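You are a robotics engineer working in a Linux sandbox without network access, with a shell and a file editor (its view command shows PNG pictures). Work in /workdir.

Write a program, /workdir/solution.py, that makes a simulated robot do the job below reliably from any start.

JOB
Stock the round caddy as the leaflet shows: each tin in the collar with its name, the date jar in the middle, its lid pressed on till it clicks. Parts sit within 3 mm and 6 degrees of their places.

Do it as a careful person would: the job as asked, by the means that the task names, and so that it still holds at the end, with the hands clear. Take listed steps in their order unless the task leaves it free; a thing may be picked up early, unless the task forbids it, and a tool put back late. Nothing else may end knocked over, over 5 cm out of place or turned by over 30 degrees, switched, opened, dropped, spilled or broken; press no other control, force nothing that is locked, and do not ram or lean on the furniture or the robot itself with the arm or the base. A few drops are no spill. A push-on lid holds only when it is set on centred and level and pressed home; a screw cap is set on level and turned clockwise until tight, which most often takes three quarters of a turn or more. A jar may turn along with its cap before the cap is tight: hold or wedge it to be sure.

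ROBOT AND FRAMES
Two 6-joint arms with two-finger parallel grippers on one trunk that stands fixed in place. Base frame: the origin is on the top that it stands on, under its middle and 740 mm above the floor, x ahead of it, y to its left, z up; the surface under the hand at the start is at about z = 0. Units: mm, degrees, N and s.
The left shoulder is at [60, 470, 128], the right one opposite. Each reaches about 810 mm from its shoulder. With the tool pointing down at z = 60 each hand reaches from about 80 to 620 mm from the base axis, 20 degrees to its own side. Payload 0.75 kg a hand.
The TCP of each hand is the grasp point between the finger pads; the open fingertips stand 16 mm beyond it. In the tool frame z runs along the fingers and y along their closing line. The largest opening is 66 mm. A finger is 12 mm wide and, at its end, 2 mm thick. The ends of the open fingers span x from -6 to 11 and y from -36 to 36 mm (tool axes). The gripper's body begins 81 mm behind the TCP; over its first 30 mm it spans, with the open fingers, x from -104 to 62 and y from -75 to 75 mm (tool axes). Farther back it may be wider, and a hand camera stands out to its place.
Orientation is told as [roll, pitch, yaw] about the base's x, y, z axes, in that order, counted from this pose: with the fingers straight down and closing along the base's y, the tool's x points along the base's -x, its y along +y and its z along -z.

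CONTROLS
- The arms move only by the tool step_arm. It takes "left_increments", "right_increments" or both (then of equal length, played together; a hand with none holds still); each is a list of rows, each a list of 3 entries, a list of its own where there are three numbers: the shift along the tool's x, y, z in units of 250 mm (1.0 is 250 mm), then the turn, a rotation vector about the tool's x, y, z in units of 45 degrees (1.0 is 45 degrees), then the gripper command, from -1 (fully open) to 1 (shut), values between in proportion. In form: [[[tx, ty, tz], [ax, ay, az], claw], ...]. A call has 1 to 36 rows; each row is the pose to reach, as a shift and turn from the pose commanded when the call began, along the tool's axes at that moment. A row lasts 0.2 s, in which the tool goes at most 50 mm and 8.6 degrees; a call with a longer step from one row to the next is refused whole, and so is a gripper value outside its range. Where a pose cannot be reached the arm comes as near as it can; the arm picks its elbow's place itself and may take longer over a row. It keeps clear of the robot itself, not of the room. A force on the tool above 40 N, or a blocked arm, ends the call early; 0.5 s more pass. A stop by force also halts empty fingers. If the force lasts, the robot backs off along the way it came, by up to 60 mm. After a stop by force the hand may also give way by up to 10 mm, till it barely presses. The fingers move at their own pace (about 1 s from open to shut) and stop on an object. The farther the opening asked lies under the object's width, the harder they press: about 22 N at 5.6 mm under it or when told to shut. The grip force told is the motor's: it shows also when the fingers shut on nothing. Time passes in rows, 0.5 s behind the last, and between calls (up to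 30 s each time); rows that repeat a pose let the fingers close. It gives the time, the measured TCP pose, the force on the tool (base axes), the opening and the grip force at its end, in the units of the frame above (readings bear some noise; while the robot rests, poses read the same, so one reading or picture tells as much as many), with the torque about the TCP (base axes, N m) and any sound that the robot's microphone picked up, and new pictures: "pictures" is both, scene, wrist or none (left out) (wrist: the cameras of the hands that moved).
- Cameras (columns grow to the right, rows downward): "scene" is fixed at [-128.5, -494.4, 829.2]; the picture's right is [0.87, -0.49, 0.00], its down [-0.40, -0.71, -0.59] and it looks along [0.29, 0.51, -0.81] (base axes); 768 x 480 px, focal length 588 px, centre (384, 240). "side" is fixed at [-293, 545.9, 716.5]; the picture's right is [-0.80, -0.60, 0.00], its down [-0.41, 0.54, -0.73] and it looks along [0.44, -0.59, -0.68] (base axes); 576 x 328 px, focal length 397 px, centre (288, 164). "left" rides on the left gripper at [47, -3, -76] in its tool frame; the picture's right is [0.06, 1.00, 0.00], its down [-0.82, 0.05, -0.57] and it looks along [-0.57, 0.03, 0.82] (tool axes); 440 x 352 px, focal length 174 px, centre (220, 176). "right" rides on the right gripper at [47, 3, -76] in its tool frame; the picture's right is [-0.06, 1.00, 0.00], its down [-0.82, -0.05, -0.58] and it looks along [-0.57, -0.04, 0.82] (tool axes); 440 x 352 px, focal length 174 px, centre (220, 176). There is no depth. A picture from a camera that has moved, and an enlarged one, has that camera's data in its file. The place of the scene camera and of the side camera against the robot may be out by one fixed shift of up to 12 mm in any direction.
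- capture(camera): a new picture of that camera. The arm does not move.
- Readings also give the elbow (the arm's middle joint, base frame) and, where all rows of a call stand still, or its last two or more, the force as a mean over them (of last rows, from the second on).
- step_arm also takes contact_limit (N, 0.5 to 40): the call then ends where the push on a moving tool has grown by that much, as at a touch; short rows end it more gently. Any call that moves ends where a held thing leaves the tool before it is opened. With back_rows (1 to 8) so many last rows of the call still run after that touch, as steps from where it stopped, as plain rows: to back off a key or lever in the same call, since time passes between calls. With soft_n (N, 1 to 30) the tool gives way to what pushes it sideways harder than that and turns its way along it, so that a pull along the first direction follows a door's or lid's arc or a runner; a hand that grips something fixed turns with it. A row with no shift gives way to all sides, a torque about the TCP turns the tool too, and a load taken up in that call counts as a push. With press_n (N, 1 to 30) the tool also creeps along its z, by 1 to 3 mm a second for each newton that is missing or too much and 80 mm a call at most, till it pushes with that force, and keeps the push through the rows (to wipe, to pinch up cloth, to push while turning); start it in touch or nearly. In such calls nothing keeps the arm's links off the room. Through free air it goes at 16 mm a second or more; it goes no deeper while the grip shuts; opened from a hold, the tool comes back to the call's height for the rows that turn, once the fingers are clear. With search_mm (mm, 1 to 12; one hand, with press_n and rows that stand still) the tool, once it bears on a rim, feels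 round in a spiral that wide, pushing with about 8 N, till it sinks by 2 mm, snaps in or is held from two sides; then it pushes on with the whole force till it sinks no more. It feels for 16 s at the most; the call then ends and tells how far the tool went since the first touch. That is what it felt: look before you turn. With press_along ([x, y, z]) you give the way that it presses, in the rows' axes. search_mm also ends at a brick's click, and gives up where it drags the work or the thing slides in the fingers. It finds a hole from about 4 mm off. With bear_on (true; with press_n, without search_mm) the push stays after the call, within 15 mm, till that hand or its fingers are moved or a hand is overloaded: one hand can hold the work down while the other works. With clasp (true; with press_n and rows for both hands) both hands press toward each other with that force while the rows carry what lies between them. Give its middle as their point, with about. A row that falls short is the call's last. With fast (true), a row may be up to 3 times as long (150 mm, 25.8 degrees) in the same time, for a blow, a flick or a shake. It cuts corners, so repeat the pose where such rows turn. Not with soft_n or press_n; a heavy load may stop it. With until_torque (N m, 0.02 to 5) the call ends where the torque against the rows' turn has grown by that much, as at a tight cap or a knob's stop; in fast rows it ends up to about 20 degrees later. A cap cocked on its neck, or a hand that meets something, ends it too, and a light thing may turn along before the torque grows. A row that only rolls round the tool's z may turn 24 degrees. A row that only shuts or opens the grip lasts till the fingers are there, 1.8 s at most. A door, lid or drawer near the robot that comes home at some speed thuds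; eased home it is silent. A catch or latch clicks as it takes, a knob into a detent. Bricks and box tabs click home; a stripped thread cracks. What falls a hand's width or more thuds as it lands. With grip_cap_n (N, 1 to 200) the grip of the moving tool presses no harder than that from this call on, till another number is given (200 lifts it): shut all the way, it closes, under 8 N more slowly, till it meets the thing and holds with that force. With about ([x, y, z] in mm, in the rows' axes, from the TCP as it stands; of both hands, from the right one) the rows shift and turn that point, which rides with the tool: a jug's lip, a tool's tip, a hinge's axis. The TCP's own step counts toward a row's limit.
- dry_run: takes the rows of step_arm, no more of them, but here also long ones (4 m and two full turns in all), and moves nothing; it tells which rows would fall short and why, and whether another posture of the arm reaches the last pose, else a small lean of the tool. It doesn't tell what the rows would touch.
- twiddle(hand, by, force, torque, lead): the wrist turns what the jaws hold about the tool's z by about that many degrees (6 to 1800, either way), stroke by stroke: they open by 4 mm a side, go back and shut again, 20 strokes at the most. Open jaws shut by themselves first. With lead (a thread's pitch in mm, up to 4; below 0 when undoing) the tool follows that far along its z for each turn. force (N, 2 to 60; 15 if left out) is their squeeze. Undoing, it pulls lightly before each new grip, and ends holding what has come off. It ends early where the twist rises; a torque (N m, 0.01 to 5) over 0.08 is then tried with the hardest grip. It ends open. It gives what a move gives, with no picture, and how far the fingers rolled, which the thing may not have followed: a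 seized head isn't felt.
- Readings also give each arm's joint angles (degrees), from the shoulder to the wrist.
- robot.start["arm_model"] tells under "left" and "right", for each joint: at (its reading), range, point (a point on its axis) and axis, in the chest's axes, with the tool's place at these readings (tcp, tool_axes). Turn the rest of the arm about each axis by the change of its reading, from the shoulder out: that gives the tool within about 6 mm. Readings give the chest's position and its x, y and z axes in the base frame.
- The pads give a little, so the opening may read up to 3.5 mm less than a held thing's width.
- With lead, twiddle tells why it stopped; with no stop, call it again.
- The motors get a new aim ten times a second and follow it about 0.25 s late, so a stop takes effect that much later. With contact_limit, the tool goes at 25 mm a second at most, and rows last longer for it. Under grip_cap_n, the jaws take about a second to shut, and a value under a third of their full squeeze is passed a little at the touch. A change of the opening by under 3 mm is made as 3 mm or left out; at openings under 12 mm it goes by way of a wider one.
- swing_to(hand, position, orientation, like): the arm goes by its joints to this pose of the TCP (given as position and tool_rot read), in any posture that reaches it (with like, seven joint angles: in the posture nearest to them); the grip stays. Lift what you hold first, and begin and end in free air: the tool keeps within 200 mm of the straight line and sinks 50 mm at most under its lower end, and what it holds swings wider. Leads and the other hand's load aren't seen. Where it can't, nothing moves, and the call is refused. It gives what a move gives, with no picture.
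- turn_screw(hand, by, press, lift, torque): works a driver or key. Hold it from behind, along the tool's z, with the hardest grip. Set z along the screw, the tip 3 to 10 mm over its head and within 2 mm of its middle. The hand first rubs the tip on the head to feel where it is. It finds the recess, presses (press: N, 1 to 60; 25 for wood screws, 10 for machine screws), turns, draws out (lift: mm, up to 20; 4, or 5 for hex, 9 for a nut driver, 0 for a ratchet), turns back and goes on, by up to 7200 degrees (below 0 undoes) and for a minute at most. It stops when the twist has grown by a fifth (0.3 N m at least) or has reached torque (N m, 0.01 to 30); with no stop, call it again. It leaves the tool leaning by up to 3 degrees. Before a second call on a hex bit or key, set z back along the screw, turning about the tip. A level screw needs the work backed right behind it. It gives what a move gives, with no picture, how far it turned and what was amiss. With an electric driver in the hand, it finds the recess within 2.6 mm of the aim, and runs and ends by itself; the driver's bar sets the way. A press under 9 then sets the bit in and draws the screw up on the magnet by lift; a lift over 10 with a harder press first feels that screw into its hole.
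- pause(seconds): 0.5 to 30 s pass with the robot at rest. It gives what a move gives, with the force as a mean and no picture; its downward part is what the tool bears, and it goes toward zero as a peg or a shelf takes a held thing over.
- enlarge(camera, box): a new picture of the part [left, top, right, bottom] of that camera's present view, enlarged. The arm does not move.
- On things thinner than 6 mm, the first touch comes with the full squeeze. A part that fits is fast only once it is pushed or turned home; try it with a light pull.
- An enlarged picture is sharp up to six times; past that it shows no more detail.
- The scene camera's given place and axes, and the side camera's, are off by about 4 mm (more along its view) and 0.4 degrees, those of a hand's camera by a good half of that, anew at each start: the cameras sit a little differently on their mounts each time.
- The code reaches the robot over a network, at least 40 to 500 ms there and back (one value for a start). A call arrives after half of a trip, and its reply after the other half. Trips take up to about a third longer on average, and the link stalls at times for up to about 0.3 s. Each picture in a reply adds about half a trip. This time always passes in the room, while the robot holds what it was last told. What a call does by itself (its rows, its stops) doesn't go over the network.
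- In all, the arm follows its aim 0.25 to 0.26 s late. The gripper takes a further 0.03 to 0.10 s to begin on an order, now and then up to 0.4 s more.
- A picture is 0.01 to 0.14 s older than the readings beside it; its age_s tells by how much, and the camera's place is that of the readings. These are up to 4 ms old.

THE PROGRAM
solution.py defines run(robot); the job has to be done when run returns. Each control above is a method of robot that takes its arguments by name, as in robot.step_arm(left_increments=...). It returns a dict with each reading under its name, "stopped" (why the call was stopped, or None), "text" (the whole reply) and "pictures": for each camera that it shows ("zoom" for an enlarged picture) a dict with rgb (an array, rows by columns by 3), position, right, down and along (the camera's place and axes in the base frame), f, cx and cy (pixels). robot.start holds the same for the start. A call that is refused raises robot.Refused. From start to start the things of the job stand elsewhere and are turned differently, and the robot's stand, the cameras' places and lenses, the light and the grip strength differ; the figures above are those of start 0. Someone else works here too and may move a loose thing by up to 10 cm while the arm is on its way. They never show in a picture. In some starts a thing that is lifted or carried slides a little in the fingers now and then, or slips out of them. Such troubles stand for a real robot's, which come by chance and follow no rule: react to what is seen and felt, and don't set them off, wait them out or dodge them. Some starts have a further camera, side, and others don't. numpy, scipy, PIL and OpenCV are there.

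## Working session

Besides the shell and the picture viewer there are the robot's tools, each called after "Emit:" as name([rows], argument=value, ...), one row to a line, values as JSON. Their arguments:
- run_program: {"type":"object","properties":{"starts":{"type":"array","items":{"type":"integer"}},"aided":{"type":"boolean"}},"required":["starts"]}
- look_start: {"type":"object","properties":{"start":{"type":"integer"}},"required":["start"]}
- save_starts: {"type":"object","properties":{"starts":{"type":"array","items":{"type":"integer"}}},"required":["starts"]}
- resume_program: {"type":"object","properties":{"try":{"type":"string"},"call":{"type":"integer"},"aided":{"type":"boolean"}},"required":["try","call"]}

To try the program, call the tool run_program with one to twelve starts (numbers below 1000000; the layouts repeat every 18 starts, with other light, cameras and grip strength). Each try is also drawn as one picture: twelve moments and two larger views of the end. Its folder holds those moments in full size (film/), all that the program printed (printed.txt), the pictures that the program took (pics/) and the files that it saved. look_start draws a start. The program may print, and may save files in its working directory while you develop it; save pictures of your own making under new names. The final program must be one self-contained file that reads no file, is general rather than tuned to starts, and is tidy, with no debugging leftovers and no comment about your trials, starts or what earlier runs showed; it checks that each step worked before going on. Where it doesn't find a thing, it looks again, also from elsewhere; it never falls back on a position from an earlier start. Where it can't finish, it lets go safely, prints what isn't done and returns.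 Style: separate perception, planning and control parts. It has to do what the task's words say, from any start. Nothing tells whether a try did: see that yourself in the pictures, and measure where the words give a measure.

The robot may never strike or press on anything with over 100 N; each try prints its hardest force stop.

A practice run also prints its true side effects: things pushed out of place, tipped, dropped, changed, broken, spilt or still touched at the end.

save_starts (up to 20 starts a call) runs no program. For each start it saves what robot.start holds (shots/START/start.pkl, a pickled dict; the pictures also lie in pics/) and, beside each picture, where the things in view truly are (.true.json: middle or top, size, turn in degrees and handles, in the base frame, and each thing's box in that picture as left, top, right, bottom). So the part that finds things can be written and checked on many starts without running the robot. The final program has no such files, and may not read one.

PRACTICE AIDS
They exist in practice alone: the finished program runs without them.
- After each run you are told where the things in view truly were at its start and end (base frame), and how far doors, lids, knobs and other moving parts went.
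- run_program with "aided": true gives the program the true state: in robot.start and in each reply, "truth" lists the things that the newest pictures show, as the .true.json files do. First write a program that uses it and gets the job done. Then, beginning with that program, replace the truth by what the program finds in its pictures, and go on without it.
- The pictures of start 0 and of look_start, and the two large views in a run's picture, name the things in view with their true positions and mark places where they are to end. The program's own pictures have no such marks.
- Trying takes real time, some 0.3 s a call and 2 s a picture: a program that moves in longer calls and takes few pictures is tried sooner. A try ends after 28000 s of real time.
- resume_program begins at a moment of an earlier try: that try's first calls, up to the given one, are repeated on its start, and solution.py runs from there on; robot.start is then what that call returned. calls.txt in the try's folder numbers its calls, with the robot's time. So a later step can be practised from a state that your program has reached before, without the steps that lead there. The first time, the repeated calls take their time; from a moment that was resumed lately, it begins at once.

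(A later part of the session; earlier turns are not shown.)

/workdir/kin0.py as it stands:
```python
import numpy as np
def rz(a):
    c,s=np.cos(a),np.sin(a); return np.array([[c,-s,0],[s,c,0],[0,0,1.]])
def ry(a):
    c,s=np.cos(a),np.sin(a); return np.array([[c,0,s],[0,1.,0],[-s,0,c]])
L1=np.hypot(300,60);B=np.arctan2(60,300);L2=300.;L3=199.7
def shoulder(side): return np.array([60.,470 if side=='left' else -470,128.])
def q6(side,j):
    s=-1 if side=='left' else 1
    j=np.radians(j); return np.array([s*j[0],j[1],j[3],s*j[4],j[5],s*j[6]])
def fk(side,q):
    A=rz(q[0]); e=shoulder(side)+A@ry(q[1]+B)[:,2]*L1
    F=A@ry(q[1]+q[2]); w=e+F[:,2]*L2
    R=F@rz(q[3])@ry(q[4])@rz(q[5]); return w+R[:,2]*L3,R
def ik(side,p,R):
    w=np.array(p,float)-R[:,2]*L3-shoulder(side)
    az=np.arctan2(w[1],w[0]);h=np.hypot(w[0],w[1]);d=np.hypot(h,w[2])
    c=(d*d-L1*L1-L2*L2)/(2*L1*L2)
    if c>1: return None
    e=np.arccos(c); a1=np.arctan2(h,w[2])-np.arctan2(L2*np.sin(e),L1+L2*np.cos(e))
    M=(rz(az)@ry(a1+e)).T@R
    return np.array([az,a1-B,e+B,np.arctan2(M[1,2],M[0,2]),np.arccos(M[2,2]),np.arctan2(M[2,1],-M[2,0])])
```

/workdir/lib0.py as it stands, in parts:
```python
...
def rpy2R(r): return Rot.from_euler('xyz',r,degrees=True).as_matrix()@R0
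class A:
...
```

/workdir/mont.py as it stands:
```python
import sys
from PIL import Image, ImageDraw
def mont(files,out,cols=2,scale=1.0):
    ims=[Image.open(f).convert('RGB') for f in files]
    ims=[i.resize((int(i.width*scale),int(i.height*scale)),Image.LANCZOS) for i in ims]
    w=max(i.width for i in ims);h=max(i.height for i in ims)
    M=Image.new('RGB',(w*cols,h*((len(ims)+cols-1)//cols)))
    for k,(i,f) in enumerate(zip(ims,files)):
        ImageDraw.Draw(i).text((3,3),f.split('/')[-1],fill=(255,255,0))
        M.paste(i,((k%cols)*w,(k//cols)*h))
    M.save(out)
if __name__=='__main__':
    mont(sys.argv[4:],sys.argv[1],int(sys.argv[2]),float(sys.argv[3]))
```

```bash
cd /workdir; cat > an1.py <<'EOF'
import pickle,numpy as np
from kin0 import *
from lib0 import rpy2R,Rot
np.set_printoptions(precision=2,suppress=True,linewidth=200)
log=pickle.load(open('runs/003_start9/log.pkl','rb'))
for l in log:
    s=l['side'];o=l['o']
    if s!='left' or not (l['tag'] in('view','hold') or l['tag'].startswith('480')):continue
    q=q6(s,o[s+'_joint angles']);p,R=fk(s,q)
    qc=ik(s,l['p'],l['R'])
    pm=np.array(o[s+'_position'])
    print('%-8s'%l['tag'],'fk',np.round(p-pm,1),'dp',np.round(pm-l['p'],1),'dq',None if qc is None else np.degrees((q-qc+np.pi)%(2*np.pi)-np.pi),'F',o[s+'_force'])
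EOF
python3 an1.py
```

```text
view     fk [ 0.2 -0.1  0. ] dp [-2.6  2.7  2.2] dq [-0.23 -0.95  0.62  0.1  -0.06 -0.5 ] F [-6.2, 11.1, -4.3]
view     fk [ 0.4  0.  -0.3] dp [-0.6  0.7  3.9] dq [-0.03 -0.77  0.4   0.1  -0.43 -0.2 ] F [-7.7, 14.9, -6.0]
view     fk [ 0.3  0.  -0.9] dp [-0.2 -0.2  4.3] dq [-0.03 -0.47  0.1   0.1  -0.23 -0.1 ] F [-9.2, 17.4, -5.8]
view     fk [ 0.6 -0.2  0.1] dp [ 0.7 -2.1  8.7] dq [-0.03 -0.6  -0.74  0.1   0.23 -0.1 ] F [1.4, -1.5, 6.7]
view     fk [ 0.3 -0.2 -0.8] dp [-0.2  0.2  5.8] dq [-0.03 -0.61  0.12  0.1  -0.11  0.  ] F [-9.7, 21.3, -4.3]
view     fk [ 0.4 -0.2 -0.5] dp [ -0.4  -0.3 -11.2] dq [-0.13  1.58 -0.43  0.3   0.45 -0.3 ] F [8.5, -18.3, 0.6]
view     fk [-0.1 -0.  -0.6] dp [-0.   0.8  5.7] dq [-0.03 -0.57  0.05  0.2   0.21 -0.1 ] F [-10.4, 19.0, -3.6]
view     fk [-0.2 -0.2 -0.3] dp [ 0.2 -0.5  5.6] dq [-0.03 -0.23 -0.69  0.    0.43  0.  ] F [-8.6, 16.7, -4.8]
view     fk [ 0.8 -0.2 -0.2] dp [  0.8  -0.3 -14.3] dq [ 0.17  1.85 -0.32 -0.1  -0.02  0.2 ] F [12.1, -21.8, 1.6]
view     fk [ 0.1 -0.3 -0.5] dp [  0.8   0.2 -12.7] dq [-0.03  1.65 -0.22  0.3   0.08 -0.5 ] F [0.4, -1.8, -7.4]
view     fk [ 0.4 -0.6 -0.3] dp [0.3 1.6 5.3] dq [-0.03 -0.82  0.48  0.4  -0.36 -0.2 ] F [-10.5, 21.1, -5.9]
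view     fk [ 0.1 -0.3  0. ] dp [  0.4  -2.9 -10.4] dq [-0.33  1.43 -0.03  0.4  -0.4   0.3 ] F [10.0, -19.8, 2.5]
hold     fk [ 0.3 -0.4 -0.2] dp [-1.4  0.2  3.7] dq [-0.23 -0.71  0.17  0.1  -0.16 -0.2 ] F [-2.6, 2.8, -0.7]
480z4    fk [-0.3 -0.1 -0.6] dp [ 1.  -1.1  3.8] dq [-0.03 -0.26 -0.19  0.1  -0.15  0.2 ] F [-9.4, 16.3, -4.8]
480z8    fk [-0.4 -0.3 -0.7] dp [ 0.8 -0.3  2.4] dq [-0.03 -0.13 -0.13  0.1  -0.04  0.2 ] F [-7.1, 15.6, -5.2]
480z12   fk [-0.1 -0.7 -0.3] dp [0.4 0.1 0.1] dq [-0.03 -0.    0.04  0.1  -0.24  0.2 ] F [-6.1, 14.8, -5.0]
480z16   fk [-0.3 -0.6  0. ] dp [ 0.7 -0.1 -1.1] dq [-0.03  0.11  0.03  0.1  -0.24  0.2 ] F [-6.6, 12.2, -4.6]
480z12   fk [-0.5 -0.3 -0.1] dp [ 1.  -0.6  2.5] dq [-0.03 -0.   -0.46  0.1   0.26  0.2 ] F [3.7, -6.9, 4.8]
480z8    fk [-0.1 -0.7  0.3] dp [ 0.8 -0.6  4. ] dq [-0.03 -0.13 -0.63  0.1   0.36  0.2 ] F [3.2, -6.1, 5.5]
480z4    fk [-0.3 -0.3  0.1] dp [ 0.9 -0.8  4.6] dq [-0.03 -0.26 -0.49  0.1   0.25  0.2 ] F [2.9, -4.3, 6.4]
480z0    fk [ 0.2  0.1 -0.8] dp [ 1.1 -0.8  6.1] dq [ 0.07 -0.3  -0.54  0.1   0.34  0.2 ] F [2.7, -4.0, 5.3]
480z-4   fk [ 0.3 -0.2 -0.4] dp [ 1.2 -0.8  7.6] dq [ 0.07 -0.45 -0.67  0.1   0.42  0.2 ] F [0.7, -2.4, 5.9]
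480z-8   fk [ 0.5 -0.4 -0.3] dp [ 1.1 -0.7  8.4] dq [ 0.07 -0.61 -0.58  0.1   0.3   0.2 ] F [0.5, -1.5, 5.5]
480z-12  fk [ 0.3 -0.1 -0.6] dp [ 1.4 -1.2  8.5] dq [ 0.07 -0.58 -0.59  0.1   0.27  0.2 ] F [0.5, -0.8, 6.2]
480z-16  fk [ 0.5  0.1 -0.3] dp [ 0.9 -0.9  9.1] dq [ 0.07 -0.76 -0.48  0.1   0.34  0.2 ] F [0.6, -1.8, 5.8]
480z-12  fk [ 0.4  0.2 -0. ] dp [ 0.8 -0.6  4. ] dq [ 0.07 -0.48  0.01  0.1  -0.23  0.2 ] F [-0.4, 2.9, -0.3]
480z-8   fk [-0.2 -0.4 -0.3] dp [0.1 0.7 0.5] dq [-0.03 -0.21  0.32  0.1  -0.3   0.2 ] F [-6.9, 13.5, -4.0]
480z-4   fk [-0.5 -0.5 -0.6] dp [ 0.1  1.3 -1.2] dq [-0.03 -0.05  0.43  0.1  -0.28  0.2 ] F [-4.9, 11.7, -4.2]
480z0    fk [ 0.1 -0.7 -0.7] dp [-0.4  1.3 -2. ] dq [-0.03  0.1   0.36  0.1  -0.26  0.2 ] F [-5.3, 11.3, -5.1]
480r4    fk [-0.4 -0.7 -0.3] dp [0.1 1.4 4.3] dq [-0.03 -0.73  0.42  0.1  -0.29  0.2 ] F [-8.1, 15.7, -4.4]
480r8    fk [-0.3 -0.2 -0.3] dp [-0.1  1.   4.8] dq [-0.03 -0.78  0.41  0.1  -0.23  0.2 ] F [-8.6, 17.7, -3.6]
480r12   fk [-0.2 -0.5 -0.3] dp [-0.1  1.2  4.4] dq [-0.03 -0.74  0.43  0.1  -0.29  0.2 ] F [-9.4, 17.2, -3.9]
480r16   fk [-0.  -0.4 -0.6] dp [0.  0.5 4.9] dq [-0.03 -0.62  0.19  0.1  -0.17  0.2 ] F [-8.5, 18.3, -3.3]
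480r12   fk [ 0.1 -0.7 -0.1] dp [ 0.6 -0.4  0.8] dq [-0.03  0.26 -0.57  0.1   0.31  0.2 ] F [3.9, -9.9, 5.2]
480r8    fk [-0.2 -0.2 -0.2] dp [ 0.7 -0.7 -6.3] dq [-0.03  1.12 -0.59  0.1   0.37  0.2 ] F [8.1, -15.1, 2.5]
480r4    fk [ 0.2 -0.4 -0.1] dp [  0.4  -0.5 -11.9] dq [-0.03  1.77 -0.58  0.1   0.31  0.2 ] F [9.9, -20.8, 0.8]
480r0    fk [ 0.1 -0.5 -0.5] dp [  0.3  -0.1 -11.5] dq [-0.03  1.7  -0.44  0.1   0.24  0.2 ] F [10.8, -19.9, 0.6]
480r-4   fk [-0.  -0.5 -0. ] dp [  0.5  -0.2 -11.9] dq [-0.03  1.72 -0.47  0.1   0.25  0.2 ] F [10.6, -20.3, 1.0]
480r-8   fk [ 0.3 -0.5  0.4] dp [  0.1  -0.2 -12. ] dq [-0.03  1.63 -0.38  0.1   0.14  0.2 ] F [9.7, -19.5, 0.7]
480r-12  fk [-0.  -0.1 -0.5] dp [  0.7  -0.9 -12.2] dq [-0.03  1.84 -0.46  0.1   0.12  0.2 ] F [10.6, -19.2, 0.1]
480r-16  fk [ 0.3 -0.6 -0. ] dp [  0.4  -0.5 -11.4] dq [-0.03  1.73 -0.52  0.1   0.19  0.2 ] F [10.1, -18.8, 1.0]
480r-12  fk [ 0.3 -0.6 -0.5] dp [-0.8  1.9 -9.9] dq [-0.03  0.94  0.54  0.1  -0.38  0.2 ] F [-1.9, 2.8, -6.1]
480r-8   fk [ 0.  -0.4  0.1] dp [-0.5  1.4 -3.1] dq [-0.03  0.03  0.52  0.1  -0.36  0.2 ] F [-5.0, 8.8, -5.0]
480r-4   fk [-0.1 -0.2 -0. ] dp [-0.5  1.6  3.2] dq [-0.03 -0.78  0.63  0.1  -0.35  0.2 ] F [-8.0, 15.3, -3.0]
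480r0    fk [ 0.  -0.5 -0. ] dp [-0.7  1.9  4.1] dq [-0.03 -0.9   0.66  0.1  -0.36  0.2 ] F [-8.6, 16.7, -4.3]
480t4    fk [ 0.3 -0.1 -0.1] dp [-2.2  0.8  4.7] dq [-0.21 -0.9   0.57  0.1  -0.27 -0.08] F [-9.9, 16.7, -3.0]
480t8    fk [ 0.5 -0.3  0.3] dp [-2.1  0.6  4. ] dq [-0.19 -0.81  0.49  0.1  -0.27 -0.05] F [-8.7, 16.2, -3.9]
480t12   fk [-0.1 -0.6 -0.5] dp [-1.9  0.4  4.5] dq [-0.26 -0.73  0.41  0.1  -0.28 -0.03] F [-6.4, 10.1, -1.6]
480t16   fk [ 0.  -0.  -0.7] dp [-2.1  0.2  4.7] dq [-0.24 -0.76  0.45  0.1  -0.2  -0.11] F [-9.9, 15.8, -4.2]
480t12   fk [-0.1 -0.3 -0.5] dp [1.1 1.6 5. ] dq [ 0.14 -0.73  0.31  0.1  -0.18  0.37] F [-4.1, 9.9, -1.7]
480t8    fk [ 0.2 -0.2 -0. ] dp [1.4 1.7 4.5] dq [ 0.21 -0.71  0.29  0.1  -0.17  0.45] F [-2.0, 5.0, 0.6]
480t4    fk [-0.  -0.5 -0.3] dp [0.8 1.4 4.5] dq [ 0.09 -0.6   0.17  0.1  -0.07  0.32] F [-3.5, 7.7, -1.0]
480t0    fk [ 0.1 -0.1 -0.2] dp [1.2 1.3 4.4] dq [ 0.17 -0.6   0.16  0.1  -0.06  0.4 ] F [-1.8, 5.1, 1.1]
480t-4   fk [ 0.5 -0.3 -0.1] dp [1.5 1.8 4.3] dq [ 0.25 -0.6   0.17  0.1  -0.07  0.48] F [-3.0, 8.0, -1.2]
480t-8   fk [ 0.2 -0.2 -0. ] dp [1.5 1.6 4.2] dq [ 0.22 -0.61  0.19  0.1  -0.07  0.45] F [-1.7, 5.2, 1.5]
480t-12  fk [-0.4 -0.2 -0. ] dp [1.2 1.3 4.2] dq [ 0.1  -0.63  0.21  0.1  -0.08  0.33] F [-5.1, 11.1, -2.5]
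480t-16  fk [-0.1 -0.5 -0.1] dp [1.6 1.5 4. ] dq [ 0.18 -0.56  0.15  0.1  -0.1   0.41] F [-0.8, 6.7, 1.4]
480t-12  fk [ 0.2 -0.3 -0.1] dp [-0.7  0.2  4. ] dq [-0.1  -0.53  0.11  0.1  -0.08  0.03] F [-4.4, 7.7, -0.6]
480t-8   fk [-0.1 -0.6 -0.3] dp [-1.   0.1  4.2] dq [-0.18 -0.51  0.09  0.1  -0.07 -0.05] F [-4.1, 9.1, -1.2]
480t-4   fk [-0.1 -0.4 -0.1] dp [-1.5 -0.4  4. ] dq [-0.25 -0.5   0.07  0.1  -0.07 -0.02] F [-1.0, 0.8, 2.1]
480t0    fk [-0.3  0.1 -0.4] dp [-1.3 -0.5  3.7] dq [-0.23 -0.5   0.16  0.1  -0.06  0.  ] F [-0.7, 0.2, 2.6]
hold     fk [ 0.1 -0.1  0.3] dp [-0.8 -0.3  3.6] dq [-0.13 -0.5   0.06  0.1  -0.06  0.  ] F [-2.2, 5.0, -0.7]
hold     fk [ 0.5  0.1 -0.5] dp [-0.9 -1.2  4. ] dq [-0.13 -0.03 -0.62  0.1   0.35  0.  ] F [-4.6, 8.6, -0.1]
```

```bash
cd /workdir; cat > util.py <<'EOF'
import json,numpy as np,cv2
from PIL import Image
np.set_printoptions(precision=2,suppress=True,linewidth=200)
def load(path):
    path=path.replace('.png','')
    c=json.load(open(path+'.json'))
    for k in('position','right','down','along'):c[k]=np.array(c[k],float)
    c['rgb']=np.array(Image.open(path+'.png').convert('RGB'));return c
def unproj(c,uv,z):
    uv=np.atleast_2d(uv).astype(float)
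    d=c['along']+np.outer((uv[:,0]-c['cx'])/c['f'],c['right'])+np.outer((uv[:,1]-c['cy'])/c['f'],c['down'])
    return c['position']+d*((z-c['position'][2])/d[:,2])[:,None]
def proj(c,P):
    d=np.array(P,float)-c['position'];z=d@c['along']
    return np.stack([c['cx']+c['f']*(d@c['right'])/z,c['cy']+c['f']*(d@c['down'])/z],-1)
def ortho(c,x0,y0,half,z,res=0.5):
    n=int(2*half/res);g=(np.arange(n)+.5)*res-half
    X,Y=np.meshgrid(x0+g,y0-g)
    uv=proj(c,np.stack([X,Y,np.full_like(X,z)],-1)).astype(np.float32)-.5
    return cv2.remap(c['rgb'],uv[...,0],uv[...,1],cv2.INTER_CUBIC)
EOF
ls runs/003_start9/pics | grep png | tr '\n' ' '; P=runs/003_start9/pics; python3 - <<'EOF'
from util import *
c=load('runs/002_start6/pics/007_zoom')
print('rim centres',unproj(c,[[1124-768,575-480],[1230-768,601-480],[1288-768,684-480],[1027-768,618-480],[1141-768,697-480]],32)-[305,0,0])
print('cashew label',unproj(c,[[1069-768,521-480],[1160-768,514-480],[1163-768,537-480],[1072-768,545-480]],20)-[305,0,0])
print('ghee label',unproj(c,[[1334-768,649-480],[1363-768,646-480],[1381-768,728-480],[1350-768,730-480]],20)-[305,0,0])
EOF
python3 mont.py v/a.png 3 1.15 $(ls $P/*left.png | sed -n '2p;3p;5p;7p;10p;12p')
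```

```text
000_left.png 000_right.png 000_scene.png 000_side.png 003_left.png 005_left.png 006_left.png 007_left.png 008_left.png 010_left.png 011_left.png 012_left.png 014_left.png 015_left.png 017_left.png 018_left.png 195_right.png 196_right.png 197_right.png 198_right.png 199_right.png 201_right.png 202_right.png 203_right.png 204_right.png 205_right.png 207_right.png 208_right.png rim centres [[ 37.62  73.62  32.  ]
 [ 81.94  29.51  32.  ]
 [ 82.01 -33.35  32.  ]
 [-24.92  73.54  32.  ]
 [  6.33  -2.4   32.  ]]
cashew label [[ 32.11 130.31  20.  ]
 [ 82.04 109.43  20.  ]
 [ 75.32  93.95  20.  ]
 [ 25.45 114.07  20.  ]]
ghee label [[122.13 -19.91  20.  ]
 [137.7  -25.95  20.  ]
 [117.32 -76.21  20.  ]
 [101.53 -69.22  20.  ]]
```

View /workdir/v/a.png

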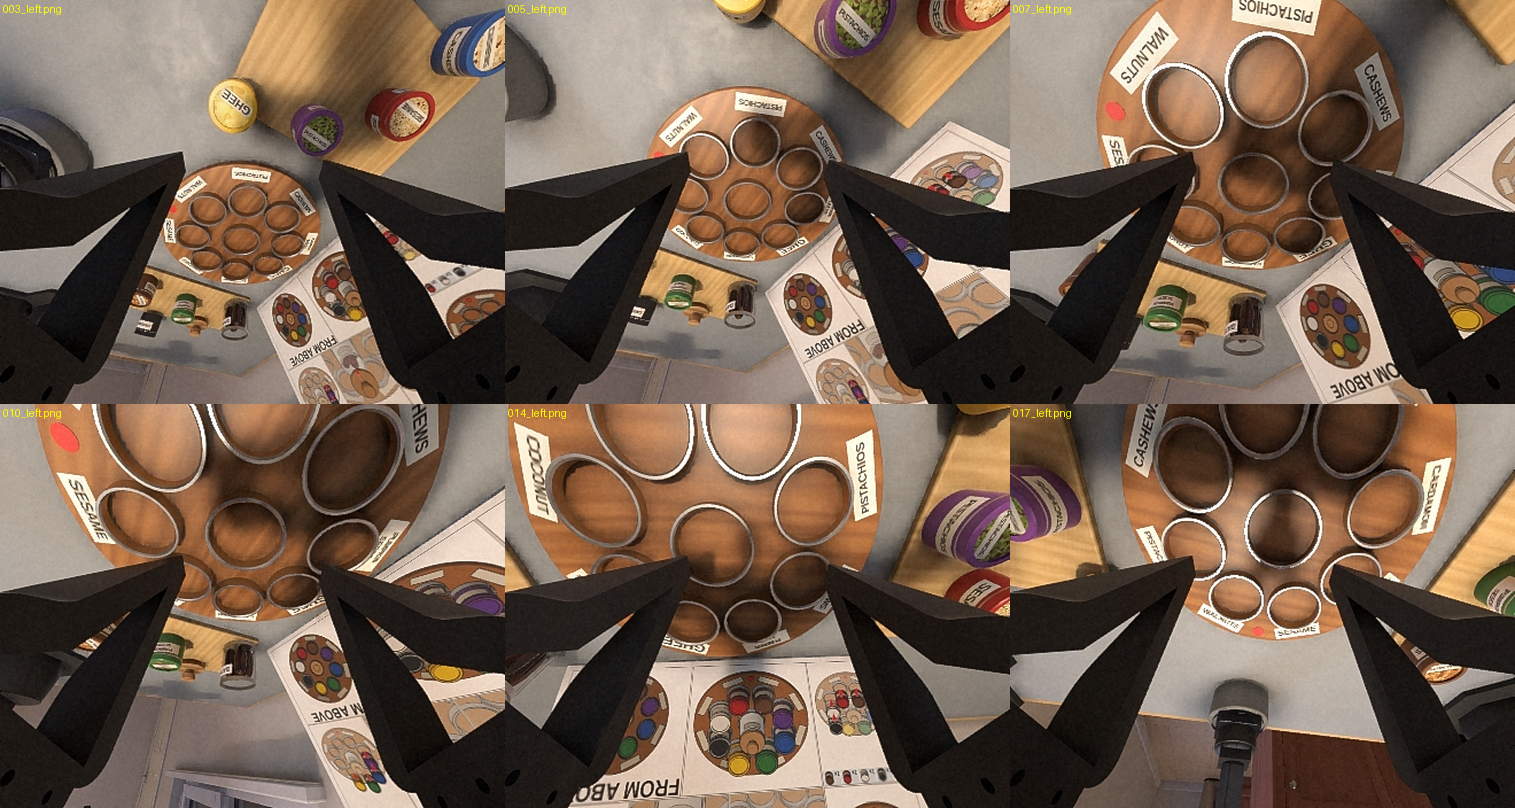

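```bash
cd /workdir; cat > ba.py <<'EOF'
from util import *
import glob,pickle
from scipy.optimize import least_squares
from scipy.spatial.transform import Rotation as Rot
from scipy.ndimage import map_coordinates
names=['ring','ro','ri','co','ci','zp','lr','lw','lh','dr','dd']
G0=np.array([82,29.5,26.8,33.5,31,20,124.5,27,8.5,120,7.])
def model(G):
    ring,ro,ri,co,ci,zp,lr,lw,lh,dr,dd=G
    P=[];N=[];K=[]
    def circ(c,r,z,sg,n,k):
        a=np.arange(n)*2*np.pi/n;u=np.stack([np.cos(a),np.sin(a),0*a],1)
        P.append(np.array([c[0],c[1],z])+r*u);N.append(sg*u);K.extend([k]*n)
    for k in range(8):
        a=np.radians(22.5+45*k);u=np.array([np.cos(a),np.sin(a),0]);t=np.array([-u[1],u[0],0])
        circ(u*ring,ro,32,-1,40,0);circ(u*ring,ri,32,1,40,1)
        c=u*lr+[0,0,zp]
        for s in(-1,1):
            for f in np.linspace(-.9,.9,10):P.append([c+s*lh*u+f*lw*t]);N.append([-s*u]);K.append(2)
            for f in np.linspace(-.7,.7,4):P.append([c+s*lw*t+f*lh*u]);N.append([-s*t]);K.append(2)
    circ((0,0),co,32,-1,40,0);circ((0,0),ci,32,1,40,1)
    circ((0,0),138,zp,1,120,3)
    return np.vstack(P),np.vstack(N),np.array(K)
def campose(c,x):
    R=np.stack([c['right'],c['down'],c['along']],1);u,_,v=np.linalg.svd(R);R=u@v
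    return Rot.from_rotvec(x[:3]).as_matrix()@R,c['position']+x[3:]
def pr(c,x,P):
    R,p=campose(c,x);d=(P-p)@R
    return np.stack([c['cx']+c['f']*d[:,0]/d[:,2],c['cy']+c['f']*d[:,1]/d[:,2]],1)
def fmask(c):
    m=np.zeros(c['rgb'].shape[:2],np.uint8)
    if c['f']<180:
        cv2.fillPoly(m,[np.array([[0,165],[165,128],[170,150],[100,352],[0,352]]),np.array([[440,180],[275,130],[272,150],[335,352],[440,352]])],1)
    return m
def visible(c,x,P,N,K,G,C):
    R,p=campose(c,x);uv=pr(c,x,P);h,w=c['rgb'].shape[:2]
    ok=(uv[:,0]>4)&(uv[:,0]<w-4)&(uv[:,1]>4)&(uv[:,1]<h-4)
    ok&=map_coordinates(c['mask'],uv.T[::-1],order=0,mode='nearest')==0
    ok&=~((K==3)&(((p-P)*N).sum(1)>0))
    Q=P+(p-P)*((32-P[:,2])/(p[2]-P[:,2]))[:,None]-C
    for k in range(8):
        a=np.radians(22.5+45*k)
        ok&=~((K>=2)&(np.hypot(Q[:,0]-G[0]*np.cos(a),Q[:,1]-G[0]*np.sin(a))<G[1]+2))
    return ok
def meas(c,x,G,C,rng):
    P,N,K=model(G);P=P+C;ok=visible(c,x,P,N,K,G,C)
    idx=np.where(ok)[0];P=P[ok];N=N[ok]
    uv=pr(c,x,P);T=pr(c,x,P+.1*np.cross([0,0,1],N))-uv;n=np.stack([T[:,1],-T[:,0]],1);n/=np.linalg.norm(n,axis=1)[:,None]
    n*=np.sign((n*(pr(c,x,P+.1*N)-uv)).sum(1))[:,None]
    s=np.arange(-rng-1,rng+1.01,.25)
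    q=uv[:,None]+s[None,:,None]*n[:,None]-.5
    v=map_coordinates(c['F'],[q[...,1],q[...,0]],order=1,mode='nearest')
    g=v[:,4:]-v[:,:-4];s=s[2:-2];j=(np.minimum(g,25+.2*g)*np.exp(-.5*(s/rng)**2)).argmax(1);j=np.clip(j,2,len(s)-3);r=np.arange(len(j))
    a,b,d=g[r,j-2],g[r,j],g[r,j+2];off=s[j]+np.clip(.25*(a-d)/(a-2*b+d-1e-6),-.5,.5)
    good=b>6
    return idx[good],(uv+off[:,None]*n)[good],n[good]
def res(c,x,P,m): return ((pr(c,x,P[m[0]])-m[1])*m[2]).sum(1)
def fit(c,G,C):
    f=c['rgb'].astype(np.float32);c['F']=cv2.GaussianBlur(f[...,2]-.55*f[...,0],(0,0),.6);c['mask']=fmask(c)
    P,N,K=model(G);P=P+C;x=np.zeros(6);ok=visible(c,x,P,N,K,G,C);best=(-1e9,)
    Fb=cv2.GaussianBlur(c['F'],(0,0),1.5*c['f']/174)
    for a in np.arange(-9,9.1,.75):
      for b in np.arange(-9,9.1,.75):
        for r in(-3,0,3):
            y=np.r_[np.radians(a*c['right']+b*c['down']+r*c['along']),0,0,0]
            s=lambda Q:map_coordinates(Fb,(pr(c,y,Q)-.5).T[::-1],order=1,mode='nearest')
            sc=np.clip(s(P[ok]+1.5*N[ok])-s(P[ok]-1.5*N[ok]),-20,20).sum()
            if sc>best[0]:best=(sc,y)
    x=best[1]
    for rng in(6,6,5,4,3,2,2):
        m=meas(c,x,G,C,rng*c['f']/174);x=least_squares(lambda x:res(c,x,P,m),x,loss='cauchy',f_scale=rng/4,x_scale=[.005]*3+[1]*3).x
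    return x
if __name__=='__main__':
    C=np.array([305,0,0.]);fs=[f for f in sorted(glob.glob('runs/003_start9/pics/*t.png')) if '000_' not in f]+['runs/002_start6/pics/%s.png'%n for n in('008_left','009_left','011_left','012_zoom','013_left')]
    cs=[load(f) for f in fs];G=G0.copy();xs=[fit(c,G,C) for c in cs]
    for it in range(4):
        ms=[meas(c,x,G,C,1.5*c['f']/174) for c,x in zip(cs,xs)]
        def f(z):
            P=model(z[:9].tolist()+list(G0[9:]))[0]+C
            return np.concatenate([res(c,z[9+6*i:15+6*i],P,m) for i,(c,m) in enumerate(zip(cs,ms))])
        z=least_squares(f,np.r_[G[:9],np.concatenate(xs)],loss='cauchy',f_scale=.3,x_scale=[1]*9+([.005]*3+[1]*3)*len(cs),max_nfev=8).x
        G[:9]=z[:9];xs=list(z[9:].reshape(-1,6));print(G)
    P=model(G)[0]+C
    for f,c,x,m in zip(fs,cs,xs,ms):
        print(f[-13:],len(m[0]),'%.2f'%np.median(abs(res(c,x,P,m))),np.degrees(x[:3]),x[3:],c['position'])
    pickle.dump((fs,xs,G),open('ba.pkl','wb'))
    c=cs[-2];im=cv2.resize(c['rgb'],None,fx=2.5,fy=2.5,interpolation=cv2.INTER_CUBIC)
    for u in pr(c,xs[-2],P):
        if np.abs(u).max()<2000:cv2.circle(im,tuple(np.round((u*2.5-.5)*8).astype(int)),12,(0,255,0),-1,cv2.LINE_AA,3)
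    Image.fromarray(im).save('v/a.png')
    R,p=campose(c,xs[-2]);c2=dict(c,position=p,right=R[:,0],down=R[:,1],along=R[:,2])
    print('dot',unproj(c2,np.array([[245,5],[245,73],[221,39],[270,39]])/1.15,G[5])-C)
EOF
time python3 ba.py
```

```text
[ 82.7   29.29  26.52  33.36  30.44  20.99 123.82  27.38   8.44 120.     7.  ]
[ 82.62  29.26  26.36  33.32  30.21  20.99 123.49  27.37   8.65 120.     7.  ]
[ 82.6   29.25  26.17  33.34  30.16  21.16 123.45  27.38   8.67 120.     7.  ]
[ 82.61  29.25  26.11  33.35  30.13  21.22 123.45  27.38   8.67 120.     7.  ]
/003_left.png 893 0.36 [ 1.9  -0.09 -0.6 ] [5.48 1.72 0.93] [184.5 220.6 277.8]
/005_left.png 808 0.22 [ 1.75 -0.07 -0.56] [5.21 1.89 0.82] [228.1 139.3 258.9]
/006_left.png 797 0.22 [ 1.7  -0.13 -0.53] [4.63 1.49 0.71] [256.5  85.1 229.2]
/007_left.png 740 0.24 [ 1.72 -0.09 -0.64] [4.93 1.23 0.63] [257.1  83.4 193.4]
/008_left.png 648 0.28 [ 1.78 -0.12 -0.53] [4.57 1.12 0.64] [279.6  40.8 190.8]
/010_left.png 667 0.31 [ 1.75 -0.04 -0.76] [5.29 0.38 0.02] [256.1  85.4 175.9]
/011_left.png 456 0.29 [ 1.9  -0.05 -0.59] [ 4.91 -0.36  0.66] [292.6  17.3 170.3]
/012_left.png 759 0.20 [ 1.66 -0.16 -0.39] [3.79 1.64 0.96] [266.7  66.2 240.7]
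/014_left.png 641 0.30 [ 1.82 -0.06 -0.56] [ 5.75  2.72 -0.52] [245.5  23.6 192.1]
/015_left.png 713 0.25 [ 1.7  -0.14 -0.5 ] [2.43 1.01 0.58] [314.5  66.  193.9]
/017_left.png 710 0.26 [ 1.73 -0.24 -0.39] [ 0.91  2.55 -0.15] [345.9  19.8 211.4]
/018_left.png 874 0.19 [ 1.69 -0.09 -0.47] [4.44 2.22 0.93] [234.2 125.4 277.2]
195_right.png 925 0.27 [-3.12 -1.43  6.1 ] [ 9.28 -2.95  0.33] [ 187.  -221.   276.3]
196_right.png 798 0.20 [-3.07 -1.52  6.09] [ 8.03 -2.16 -0.57] [ 229.3 -140.8  256.5]
197_right.png 806 0.21 [-3.02 -1.64  6.04] [ 6.95 -1.78 -0.98] [257.3 -87.5 226.5]
198_right.png 710 0.23 [-3.08 -1.62  6.27] [ 7.57 -2.14 -1.13] [258.4 -84.4 190.7]
199_right.png 638 0.30 [-3.08 -1.59  6.01] [ 7.03 -1.34 -1.2 ] [280.2 -42.9 186.4]
201_right.png 660 0.31 [-3.88 -2.98  6.37] [ 7.3  -1.87 -1.83] [257.6 -86.5 173.4]
202_right.png 438 0.28 [-3.94 -3.15  5.96] [ 7.   -0.93 -2.17] [293.3 -18.5 163.7]
203_right.png 759 0.20 [-2.38 -0.51  5.47] [ 5.57 -1.13 -0.83] [267.5 -67.3 235.6]
204_right.png 676 0.25 [-3.14 -1.41  6.1 ] [ 5.97  3.98 -0.32] [314.3 -65.4 193.1]
205_right.png 637 0.30 [-3.01 -1.56  6.09] [ 2.79 -5.59 -3.8 ] [244.9 -24.9 192.5]
207_right.png 648 0.27 [-3.36 -1.86  5.87] [-2.61 -3.29 -5.5 ] [270.6  25.7 206.5]
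208_right.png 884 0.18 [-2.13  0.01  5.46] [ 6.19 -1.62 -0.22] [ 236.4 -126.8  277.1]
/008_left.png 811 0.18 [ 0.26  1.07 -1.51] [2.12 5.02 0.66] [257.4  -0.  279.8]
/009_left.png 853 0.18 [ 0.41  1.09 -1.38] [1.85 4.09 0.68] [204.1  -5.9 263.4]
/011_left.png 752 0.22 [ 0.34  1.15 -1.15] [1.91 3.6  0.08] [203.6  -3.9 188.1]
/012_zoom.png 315 0.62 [-0.11  0.02 -1.19] [-1.28  5.    0.17] [203.6  -4.  188.1]
/013_left.png 839 0.17 [-0.3   0.57 -1.87] [0.59 6.08 0.37] [232.3  -2.4 310.1]
dot [[-132.     -0.16   21.22]
 [-117.81    0.26   21.22]
 [-124.86   -6.69   21.22]
 [-125.43    7.06   21.22]]
real	0m35.862s
user	0m43.203s
sys	0m0.552s
```

View /workdir/v/a.png

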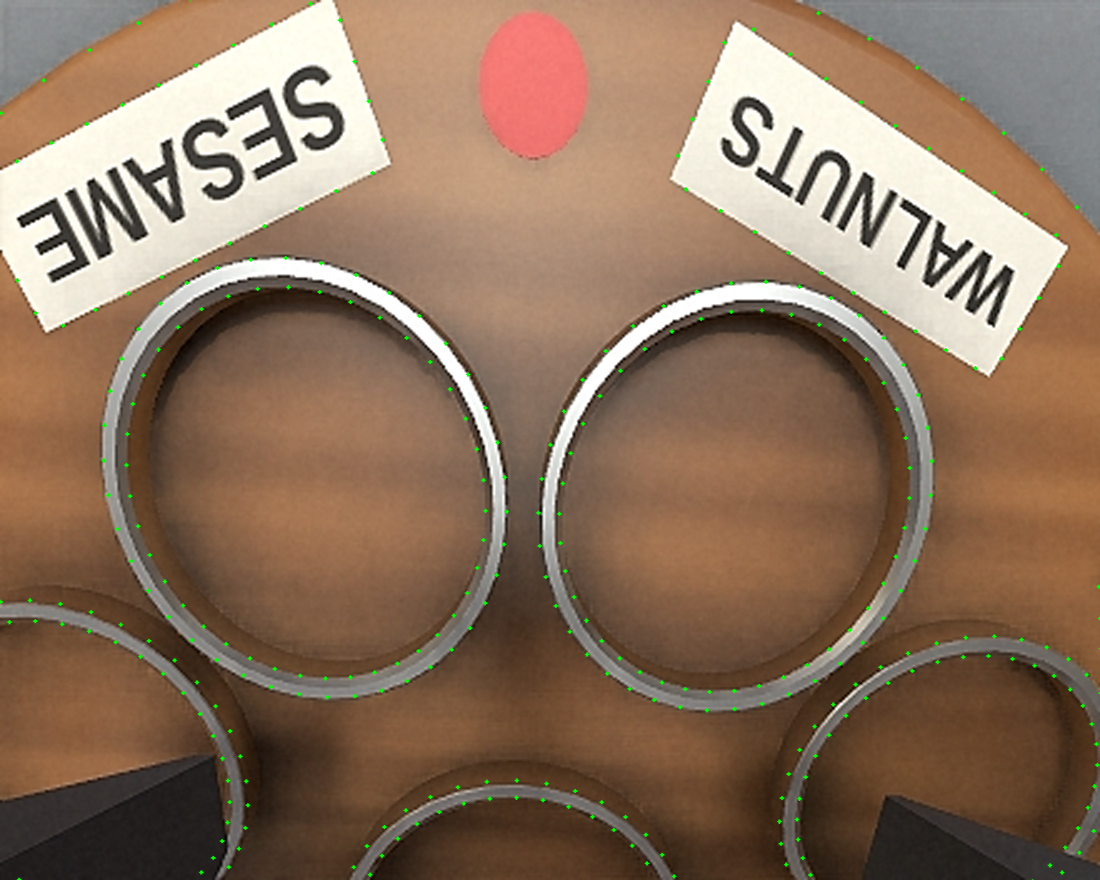

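```bash
cd /workdir; sed -i 's/ring,ro,ri,co,ci,zp,lr,lw,lh,dr,dd=G/ring,ro,ri,co,ci,zp,lr,lw,lh,zi,ze=G/; s/circ(u\*ring,ri,32,1/circ(u*ring,ri,zi,1/; s/circ((0,0),ci,32,1/circ((0,0),ci,zi,1/; s/circ((0,0),138,zp,1/circ((0,0),138,ze,1/; s/G0=np.array(.*/G0=np.array([82.6,29.25,26.1,33.3,30.1,21,123.4,27.4,8.7,30.5,19.])/; s/z\[:9\].tolist()+list(G0\[9:\])/z[:11]/; s/z\[9+6\*i:15+6\*i\]/z[11+6*i:17+6*i]/; s/G\[:9\]/G[:11]/g; s/z\[:9\]/z[:11]/; s/z\[9:\]/z[11:]/; s/\[1\]\*9+/[1]*11+/; s/range(4)/range(6)/' ba.py; python3 ba.py | head -6; cat > cal.py <<'EOF'
from ba import *
from kin0 import *
from lib0 import rpy2R
fs,xs,G=pickle.load(open('ba.pkl','rb'))
log=pickle.load(open('runs/003_start9/log.pkl','rb'))
for side,o in(('left',0),('right',12)):
    D=[]
    for l,f,x in zip([l for l in log if l['tag']=='view' and l['side']==side],fs[o:],xs[o:]):
        c=load(f);p=np.array(l['o'][side+'_position']);R=rpy2R(l['o'][side+'_tool_rot'])
        q=ik(side,p,R);Rc,pc=campose(c,np.zeros(6));qc=ik(side,l['p'],l['R'])
        D.append((q,R.T@Rc,R.T@(pc-p),*campose(c,x),(q-qc+np.pi)%(2*np.pi)-np.pi))
    print(side,'mount',np.mean([d[2] for d in D],0),np.std([d[2] for d in D],0),Rot.from_matrix([d[1] for d in D]).mean().as_matrix().round(4).tolist())
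    def f(z,raw=False):
        out=[]
        for q,Rm,pm,Rc,pc,e in D:
            p,R=fk(side,q+np.radians(z[:6]))
            W=rz(np.radians(z[15]))
            out.append(np.r_[p+R@(pm+z[6:9])-(W@(pc-[305,0,0])+[305,0,0]+z[12:15]),np.degrees(Rot.from_matrix(R@Rot.from_rotvec(np.radians(z[9:12])).as_matrix()@Rm@(W@Rc).T).as_rotvec())])
        out=np.array(out)
        if raw:return out
        return np.r_[(out/[.4,.4,.4,.15,.15,.15]).ravel(),z/np.array([1,1,1,3,3,3,1.5,1.5,1.5,.2,.2,.2,.3,.3,.3,.3])]
    z=least_squares(f,np.zeros(16)).x;print(z);print(f(z,True))
EOF
python3 cal.py
```

```text
[ 82.18  29.08  26.03  33.07  30.02  20.73 122.79  27.2    8.62  30.69  19.42]
[ 82.13  29.06  26.02  33.05  30.01  20.69 122.74  27.19   8.61  30.68  19.36]
[ 82.13  29.06  26.02  33.04  30.01  20.69 122.74  27.19   8.61  30.68  19.35]
[ 82.13  29.06  26.02  33.04  30.01  20.69 122.74  27.19   8.61  30.68  19.35]
[ 82.13  29.06  26.02  33.04  30.01  20.69 122.74  27.19   8.61  30.68  19.35]
[ 82.13  29.06  26.02  33.04  30.01  20.69 122.74  27.19   8.61  30.68  19.34]
left mount [ 46.89  -3.2  -75.75] [0.22 0.25 0.15] [[0.0612, -0.8172, -0.5731], [0.9981, 0.0506, 0.0345], [0.0008, -0.5741, 0.8188]]
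[ 0.24  0.43 -0.8   0.88  1.86  0.1  -2.79 -0.23  2.57 -0.02  0.14  0.01 -0.33  0.49  0.05  0.6 ]
[[ 0.01  0.15  0.48 -0.1  -0.05  0.01]
 [-0.08 -0.66  0.48  0.07 -0.03  0.01]
 [-0.06 -0.11 -0.22  0.01 -0.03  0.01]
 [-0.03 -0.03 -0.33 -0.02 -0.03  0.01]
 [-0.13  0.07 -0.27 -0.02 -0.    0.01]
 [ 0.2   0.07  0.61  0.01 -0.01  0.05]
 [ 0.11  0.51 -0.14 -0.1  -0.02  0.01]
 [-0.12  0.31 -0.57  0.02  0.03  0.  ]
 [-0.26  0.65 -0.22 -0.19 -0.04 -0.01]
 [-0.22  0.19 -0.07 -0.01 -0.08 -0.04]
 [ 0.02  0.17 -0.13 -0.05 -0.   -0.07]
 [-0.03 -0.45  0.46  0.09  0.07  0.03]]
right mount [ 47.66   2.09 -75.36] [0.63 0.35 0.18] [[-0.0586, -0.8166, -0.5742], [0.9983, -0.0485, -0.0328], [-0.001, -0.5751, 0.8181]]
[ 0.61  0.93 -0.61 -2.78  1.66 -3.98 -1.18 -1.06  0.31  0.14  0.15  0.   -0.51 -0.95 -0.23 -0.14]
[[-1.45  0.11  0.83 -0.05 -0.13 -1.11]
 [-1.33  0.01  0.4  -0.12 -0.11 -1.12]
 [-1.12 -0.39 -0.36 -0.08 -0.01 -1.12]
 [12.64  1.6   0.89  1.63  0.48 12.4 ]
 [-1.84 -0.63 -0.62 -0.08  0.   -1.13]
 [-1.4  -0.05  0.15  0.15  0.35 -1.11]
 [-1.94 -0.89 -0.49  0.14  0.4  -1.13]
 [-1.15 -0.38 -0.5  -0.26 -0.23 -1.05]
 [-1.49 -1.03 -0.26  0.21 -0.2  -1.08]
 [-1.11  0.01 -0.26 -0.07  0.23 -1.12]
 [ 0.11 -0.56 -0.47  0.2   0.52 -1.16]
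 [-0.81  0.51  0.3  -0.41 -0.35 -0.97]]
```

```bash
cd /workdir; cat > solution.py <<'EOF'
import sys; sys.path.insert(0,'/workdir')
from lib0 import *
from kin0 import *
import io,contextlib
def run(robot):
    log=[]
    arms={'left':A(robot,'left'),'right':A(robot,'right')}
    T={t['name']:np.array(t['centre']) for t in robot.start['truth']}
    def go(a,p,R=None,tag='',**kw):
        with contextlib.redirect_stdout(io.StringIO()):
            o=a.go(p,R,**kw)
        log.append(dict(side=a.side,p=a.p.copy(),R=a.R.copy(),tag=tag,o=o))
        return o
    def zoom(cam,c,P,half,tag):
        u=proj(c,P);hw=half;hh=half*c['cy']/c['cx']
        u=np.clip(u,[hw,hh],[2*c['cx']-hw,2*c['cy']-hh])
        o=robot.enlarge(camera=cam,box=[int(u[0]-hw),int(u[1]-hh),int(u[0]+hw),int(u[1]+hh)]);log.append(dict(tag=tag,o=o))
    L,Rr=arms['left'],arms['right']
    go(Rr,[250,-520,250],rpy2R([0,0,0]))
    sc=robot.start['pictures']['scene']
    p=np.array([280,170,190.]);v=sc['position']-p;v/=np.linalg.norm(v)
    z=np.array([0,0,-1.]);z-=v*(z@v);z/=np.linalg.norm(z)
    for tag,R in(('hx',np.stack([-v,np.cross(z,-v),z],1)),('hy',np.stack([np.cross(v,z),v,z],1))):
        o=go(L,p,R,tag=tag,hold=1)
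        zoom('scene',sc,p-z*70,150,tag+'z')
        zoom('scene',sc,p-z*35,70,tag+'z')
    go(L,[300,300,200],rpy2R([0,0,0]))
    for g in(-1,-.5,0,.5,1):
        o=go(L,[300,300,200],tag='fing',g=g,hold=6,pictures='wrist')
    go(L,[250,470,250],g=-1,hold=5)
    for n in('date jar','date jar lid','pumpkin seed tin','walnut tin'):
        P=T[n];S=shoulder('right');az=np.degrees(np.arctan2(*(P-S)[1::-1]))
        for pitch,d in((0,75),(-35,75)):
            R=rpy2R([0,pitch,az]);o=go(Rr,P-R[:,2]*d+[0,0,15],R,tag=n,hold=1,pictures='wrist')
            zoom('right',o['pictures']['right'],P,75,n+'z')
        go(Rr,Rr.p+[0,0,60])
    pickle.dump(log,open('log.pkl','wb'))
EOF
```

```text
(no output)
```

Emit:
run_program(starts=[17], aided=true)

```text
start 17: the program ran to its end; ended at 62 s after 34 calls; force stops 0; side effects: none; picture: runs/004_start17/film.png
truly, at the start (base frame, mm): round caddy middle [316.0, -3.0, 16.0], turned -91.0 degrees; walnut tin middle [160.0, -227.0, 30.0], turned 68.0 degrees; sesame tin middle [188.0, 233.0, 33.0], turned -162.0 degrees; coconut tin middle [220.0, 346.0, 33.0], turned 79.0 degrees; cardamom tin middle [167.0, -322.0, 30.0], turned -110.0 degrees; ghee tin middle [292.0, 234.0, 33.0], turned -70.0 degrees; pumpkin seed tin middle [282.0, -189.0, 33.0], turned -167.0 degrees; cashew tin middle [305.0, 307.0, 33.0], turned -90.0 degrees; pistachio tin middle [395.0, 306.0, 33.0], turned -39.0 degrees; date jar middle [380.0, -220.0, 43.0], turned -86.0 degrees; date jar lid middle [347.0, -306.0, 28.0], turned 94.0 degrees; jar board middle [299.0, -265.0, 5.0], turned -86.0 degrees; tin board middle [305.0, 265.0, 5.0], turned -90.0 degrees; leaflet middle [593.0, 37.0, 133.0], turned -91.0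 degrees
truly, at the end (base frame, mm): round caddy middle [316.0, -3.0, 16.0], turned -91.0 degrees; walnut tin middle [160.0, -227.0, 30.0], turned 68.0 degrees; sesame tin middle [188.0, 233.0, 33.0], turned -162.0 degrees; coconut tin middle [220.0, 346.0, 33.0], turned 79.0 degrees; cardamom tin middle [167.0, -322.0, 30.0], turned -110.0 degrees; ghee tin middle [292.0, 234.0, 33.0], turned -70.0 degrees; pumpkin seed tin middle [282.0, -189.0, 33.0], turned -167.0 degrees; cashew tin middle [305.0, 307.0, 33.0], turned -90.0 degrees; pistachio tin middle [395.0, 306.0, 33.0], turned -39.0 degrees; date jar middle [380.0, -220.0, 43.0], turned -86.0 degrees; date jar lid middle [347.0, -306.0, 28.0], turned 94.0 degrees; jar board middle [299.0, -265.0, 5.0], turned -86.0 degrees; tin board middle [305.0, 265.0, 5.0], turned -90.0 degrees
```

```bash
cd /workdir; python3 - <<'EOF'
from util import *
import pickle
from lib0 import rpy2R
log=pickle.load(open('runs/004_start17/log.pkl','rb'))
ims=[]
for i,l in enumerate(log):
    if l['tag'] in('hx','hy'):
        p=np.array(l['o']['left_position']);R=rpy2R(l['o']['left_tool_rot']);ax=1 if l['tag']=='hx' else 0
        for k,(half,z0,step) in zip((1,2),((150,-80,50),(70,-35,10))):
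            c=log[i+k]['o']['pictures']['zoom'];n=600;g=(np.arange(n)+.5)/n*2*half-half
            X,Z=np.meshgrid(g,g+z0);uv=proj(c,p+X[...,None]*R[:,ax]+Z[...,None]*R[:,2]).astype(np.float32)-.5
            im=(255*(cv2.remap(c['rgb'],uv[...,0],uv[...,1],cv2.INTER_CUBIC)/255.)**.55).astype(np.uint8)
            for t in range(-300,300,step):
                a=int((t+half)/2/half*n);b=int((t-z0+half)/2/half*n)
                cv2.line(im,(a,0),(a,n),(0,255,0) if t else (255,0,0),1);cv2.line(im,(0,b),(n,b),(0,255,0) if t else (255,0,0),1)
            ims.append(im)
Image.fromarray(np.vstack([np.hstack(ims[:2]),np.hstack(ims[2:])])).save('v/a.png')
ims=[l['o']['pictures']['zoom']['rgb'] for l in log if l['tag'].endswith(('jarz','lidz','tinz'))]
Image.fromarray(np.vstack([np.hstack(ims[::2]),np.hstack(ims[1::2])])).save('v/b.png')
print([l['o']['left_gripper_width'] for l in log if l['tag']=='fing'])
EOF
```

```text
[65.9, 50.0, 33.0, 16.9, 0.0]
```

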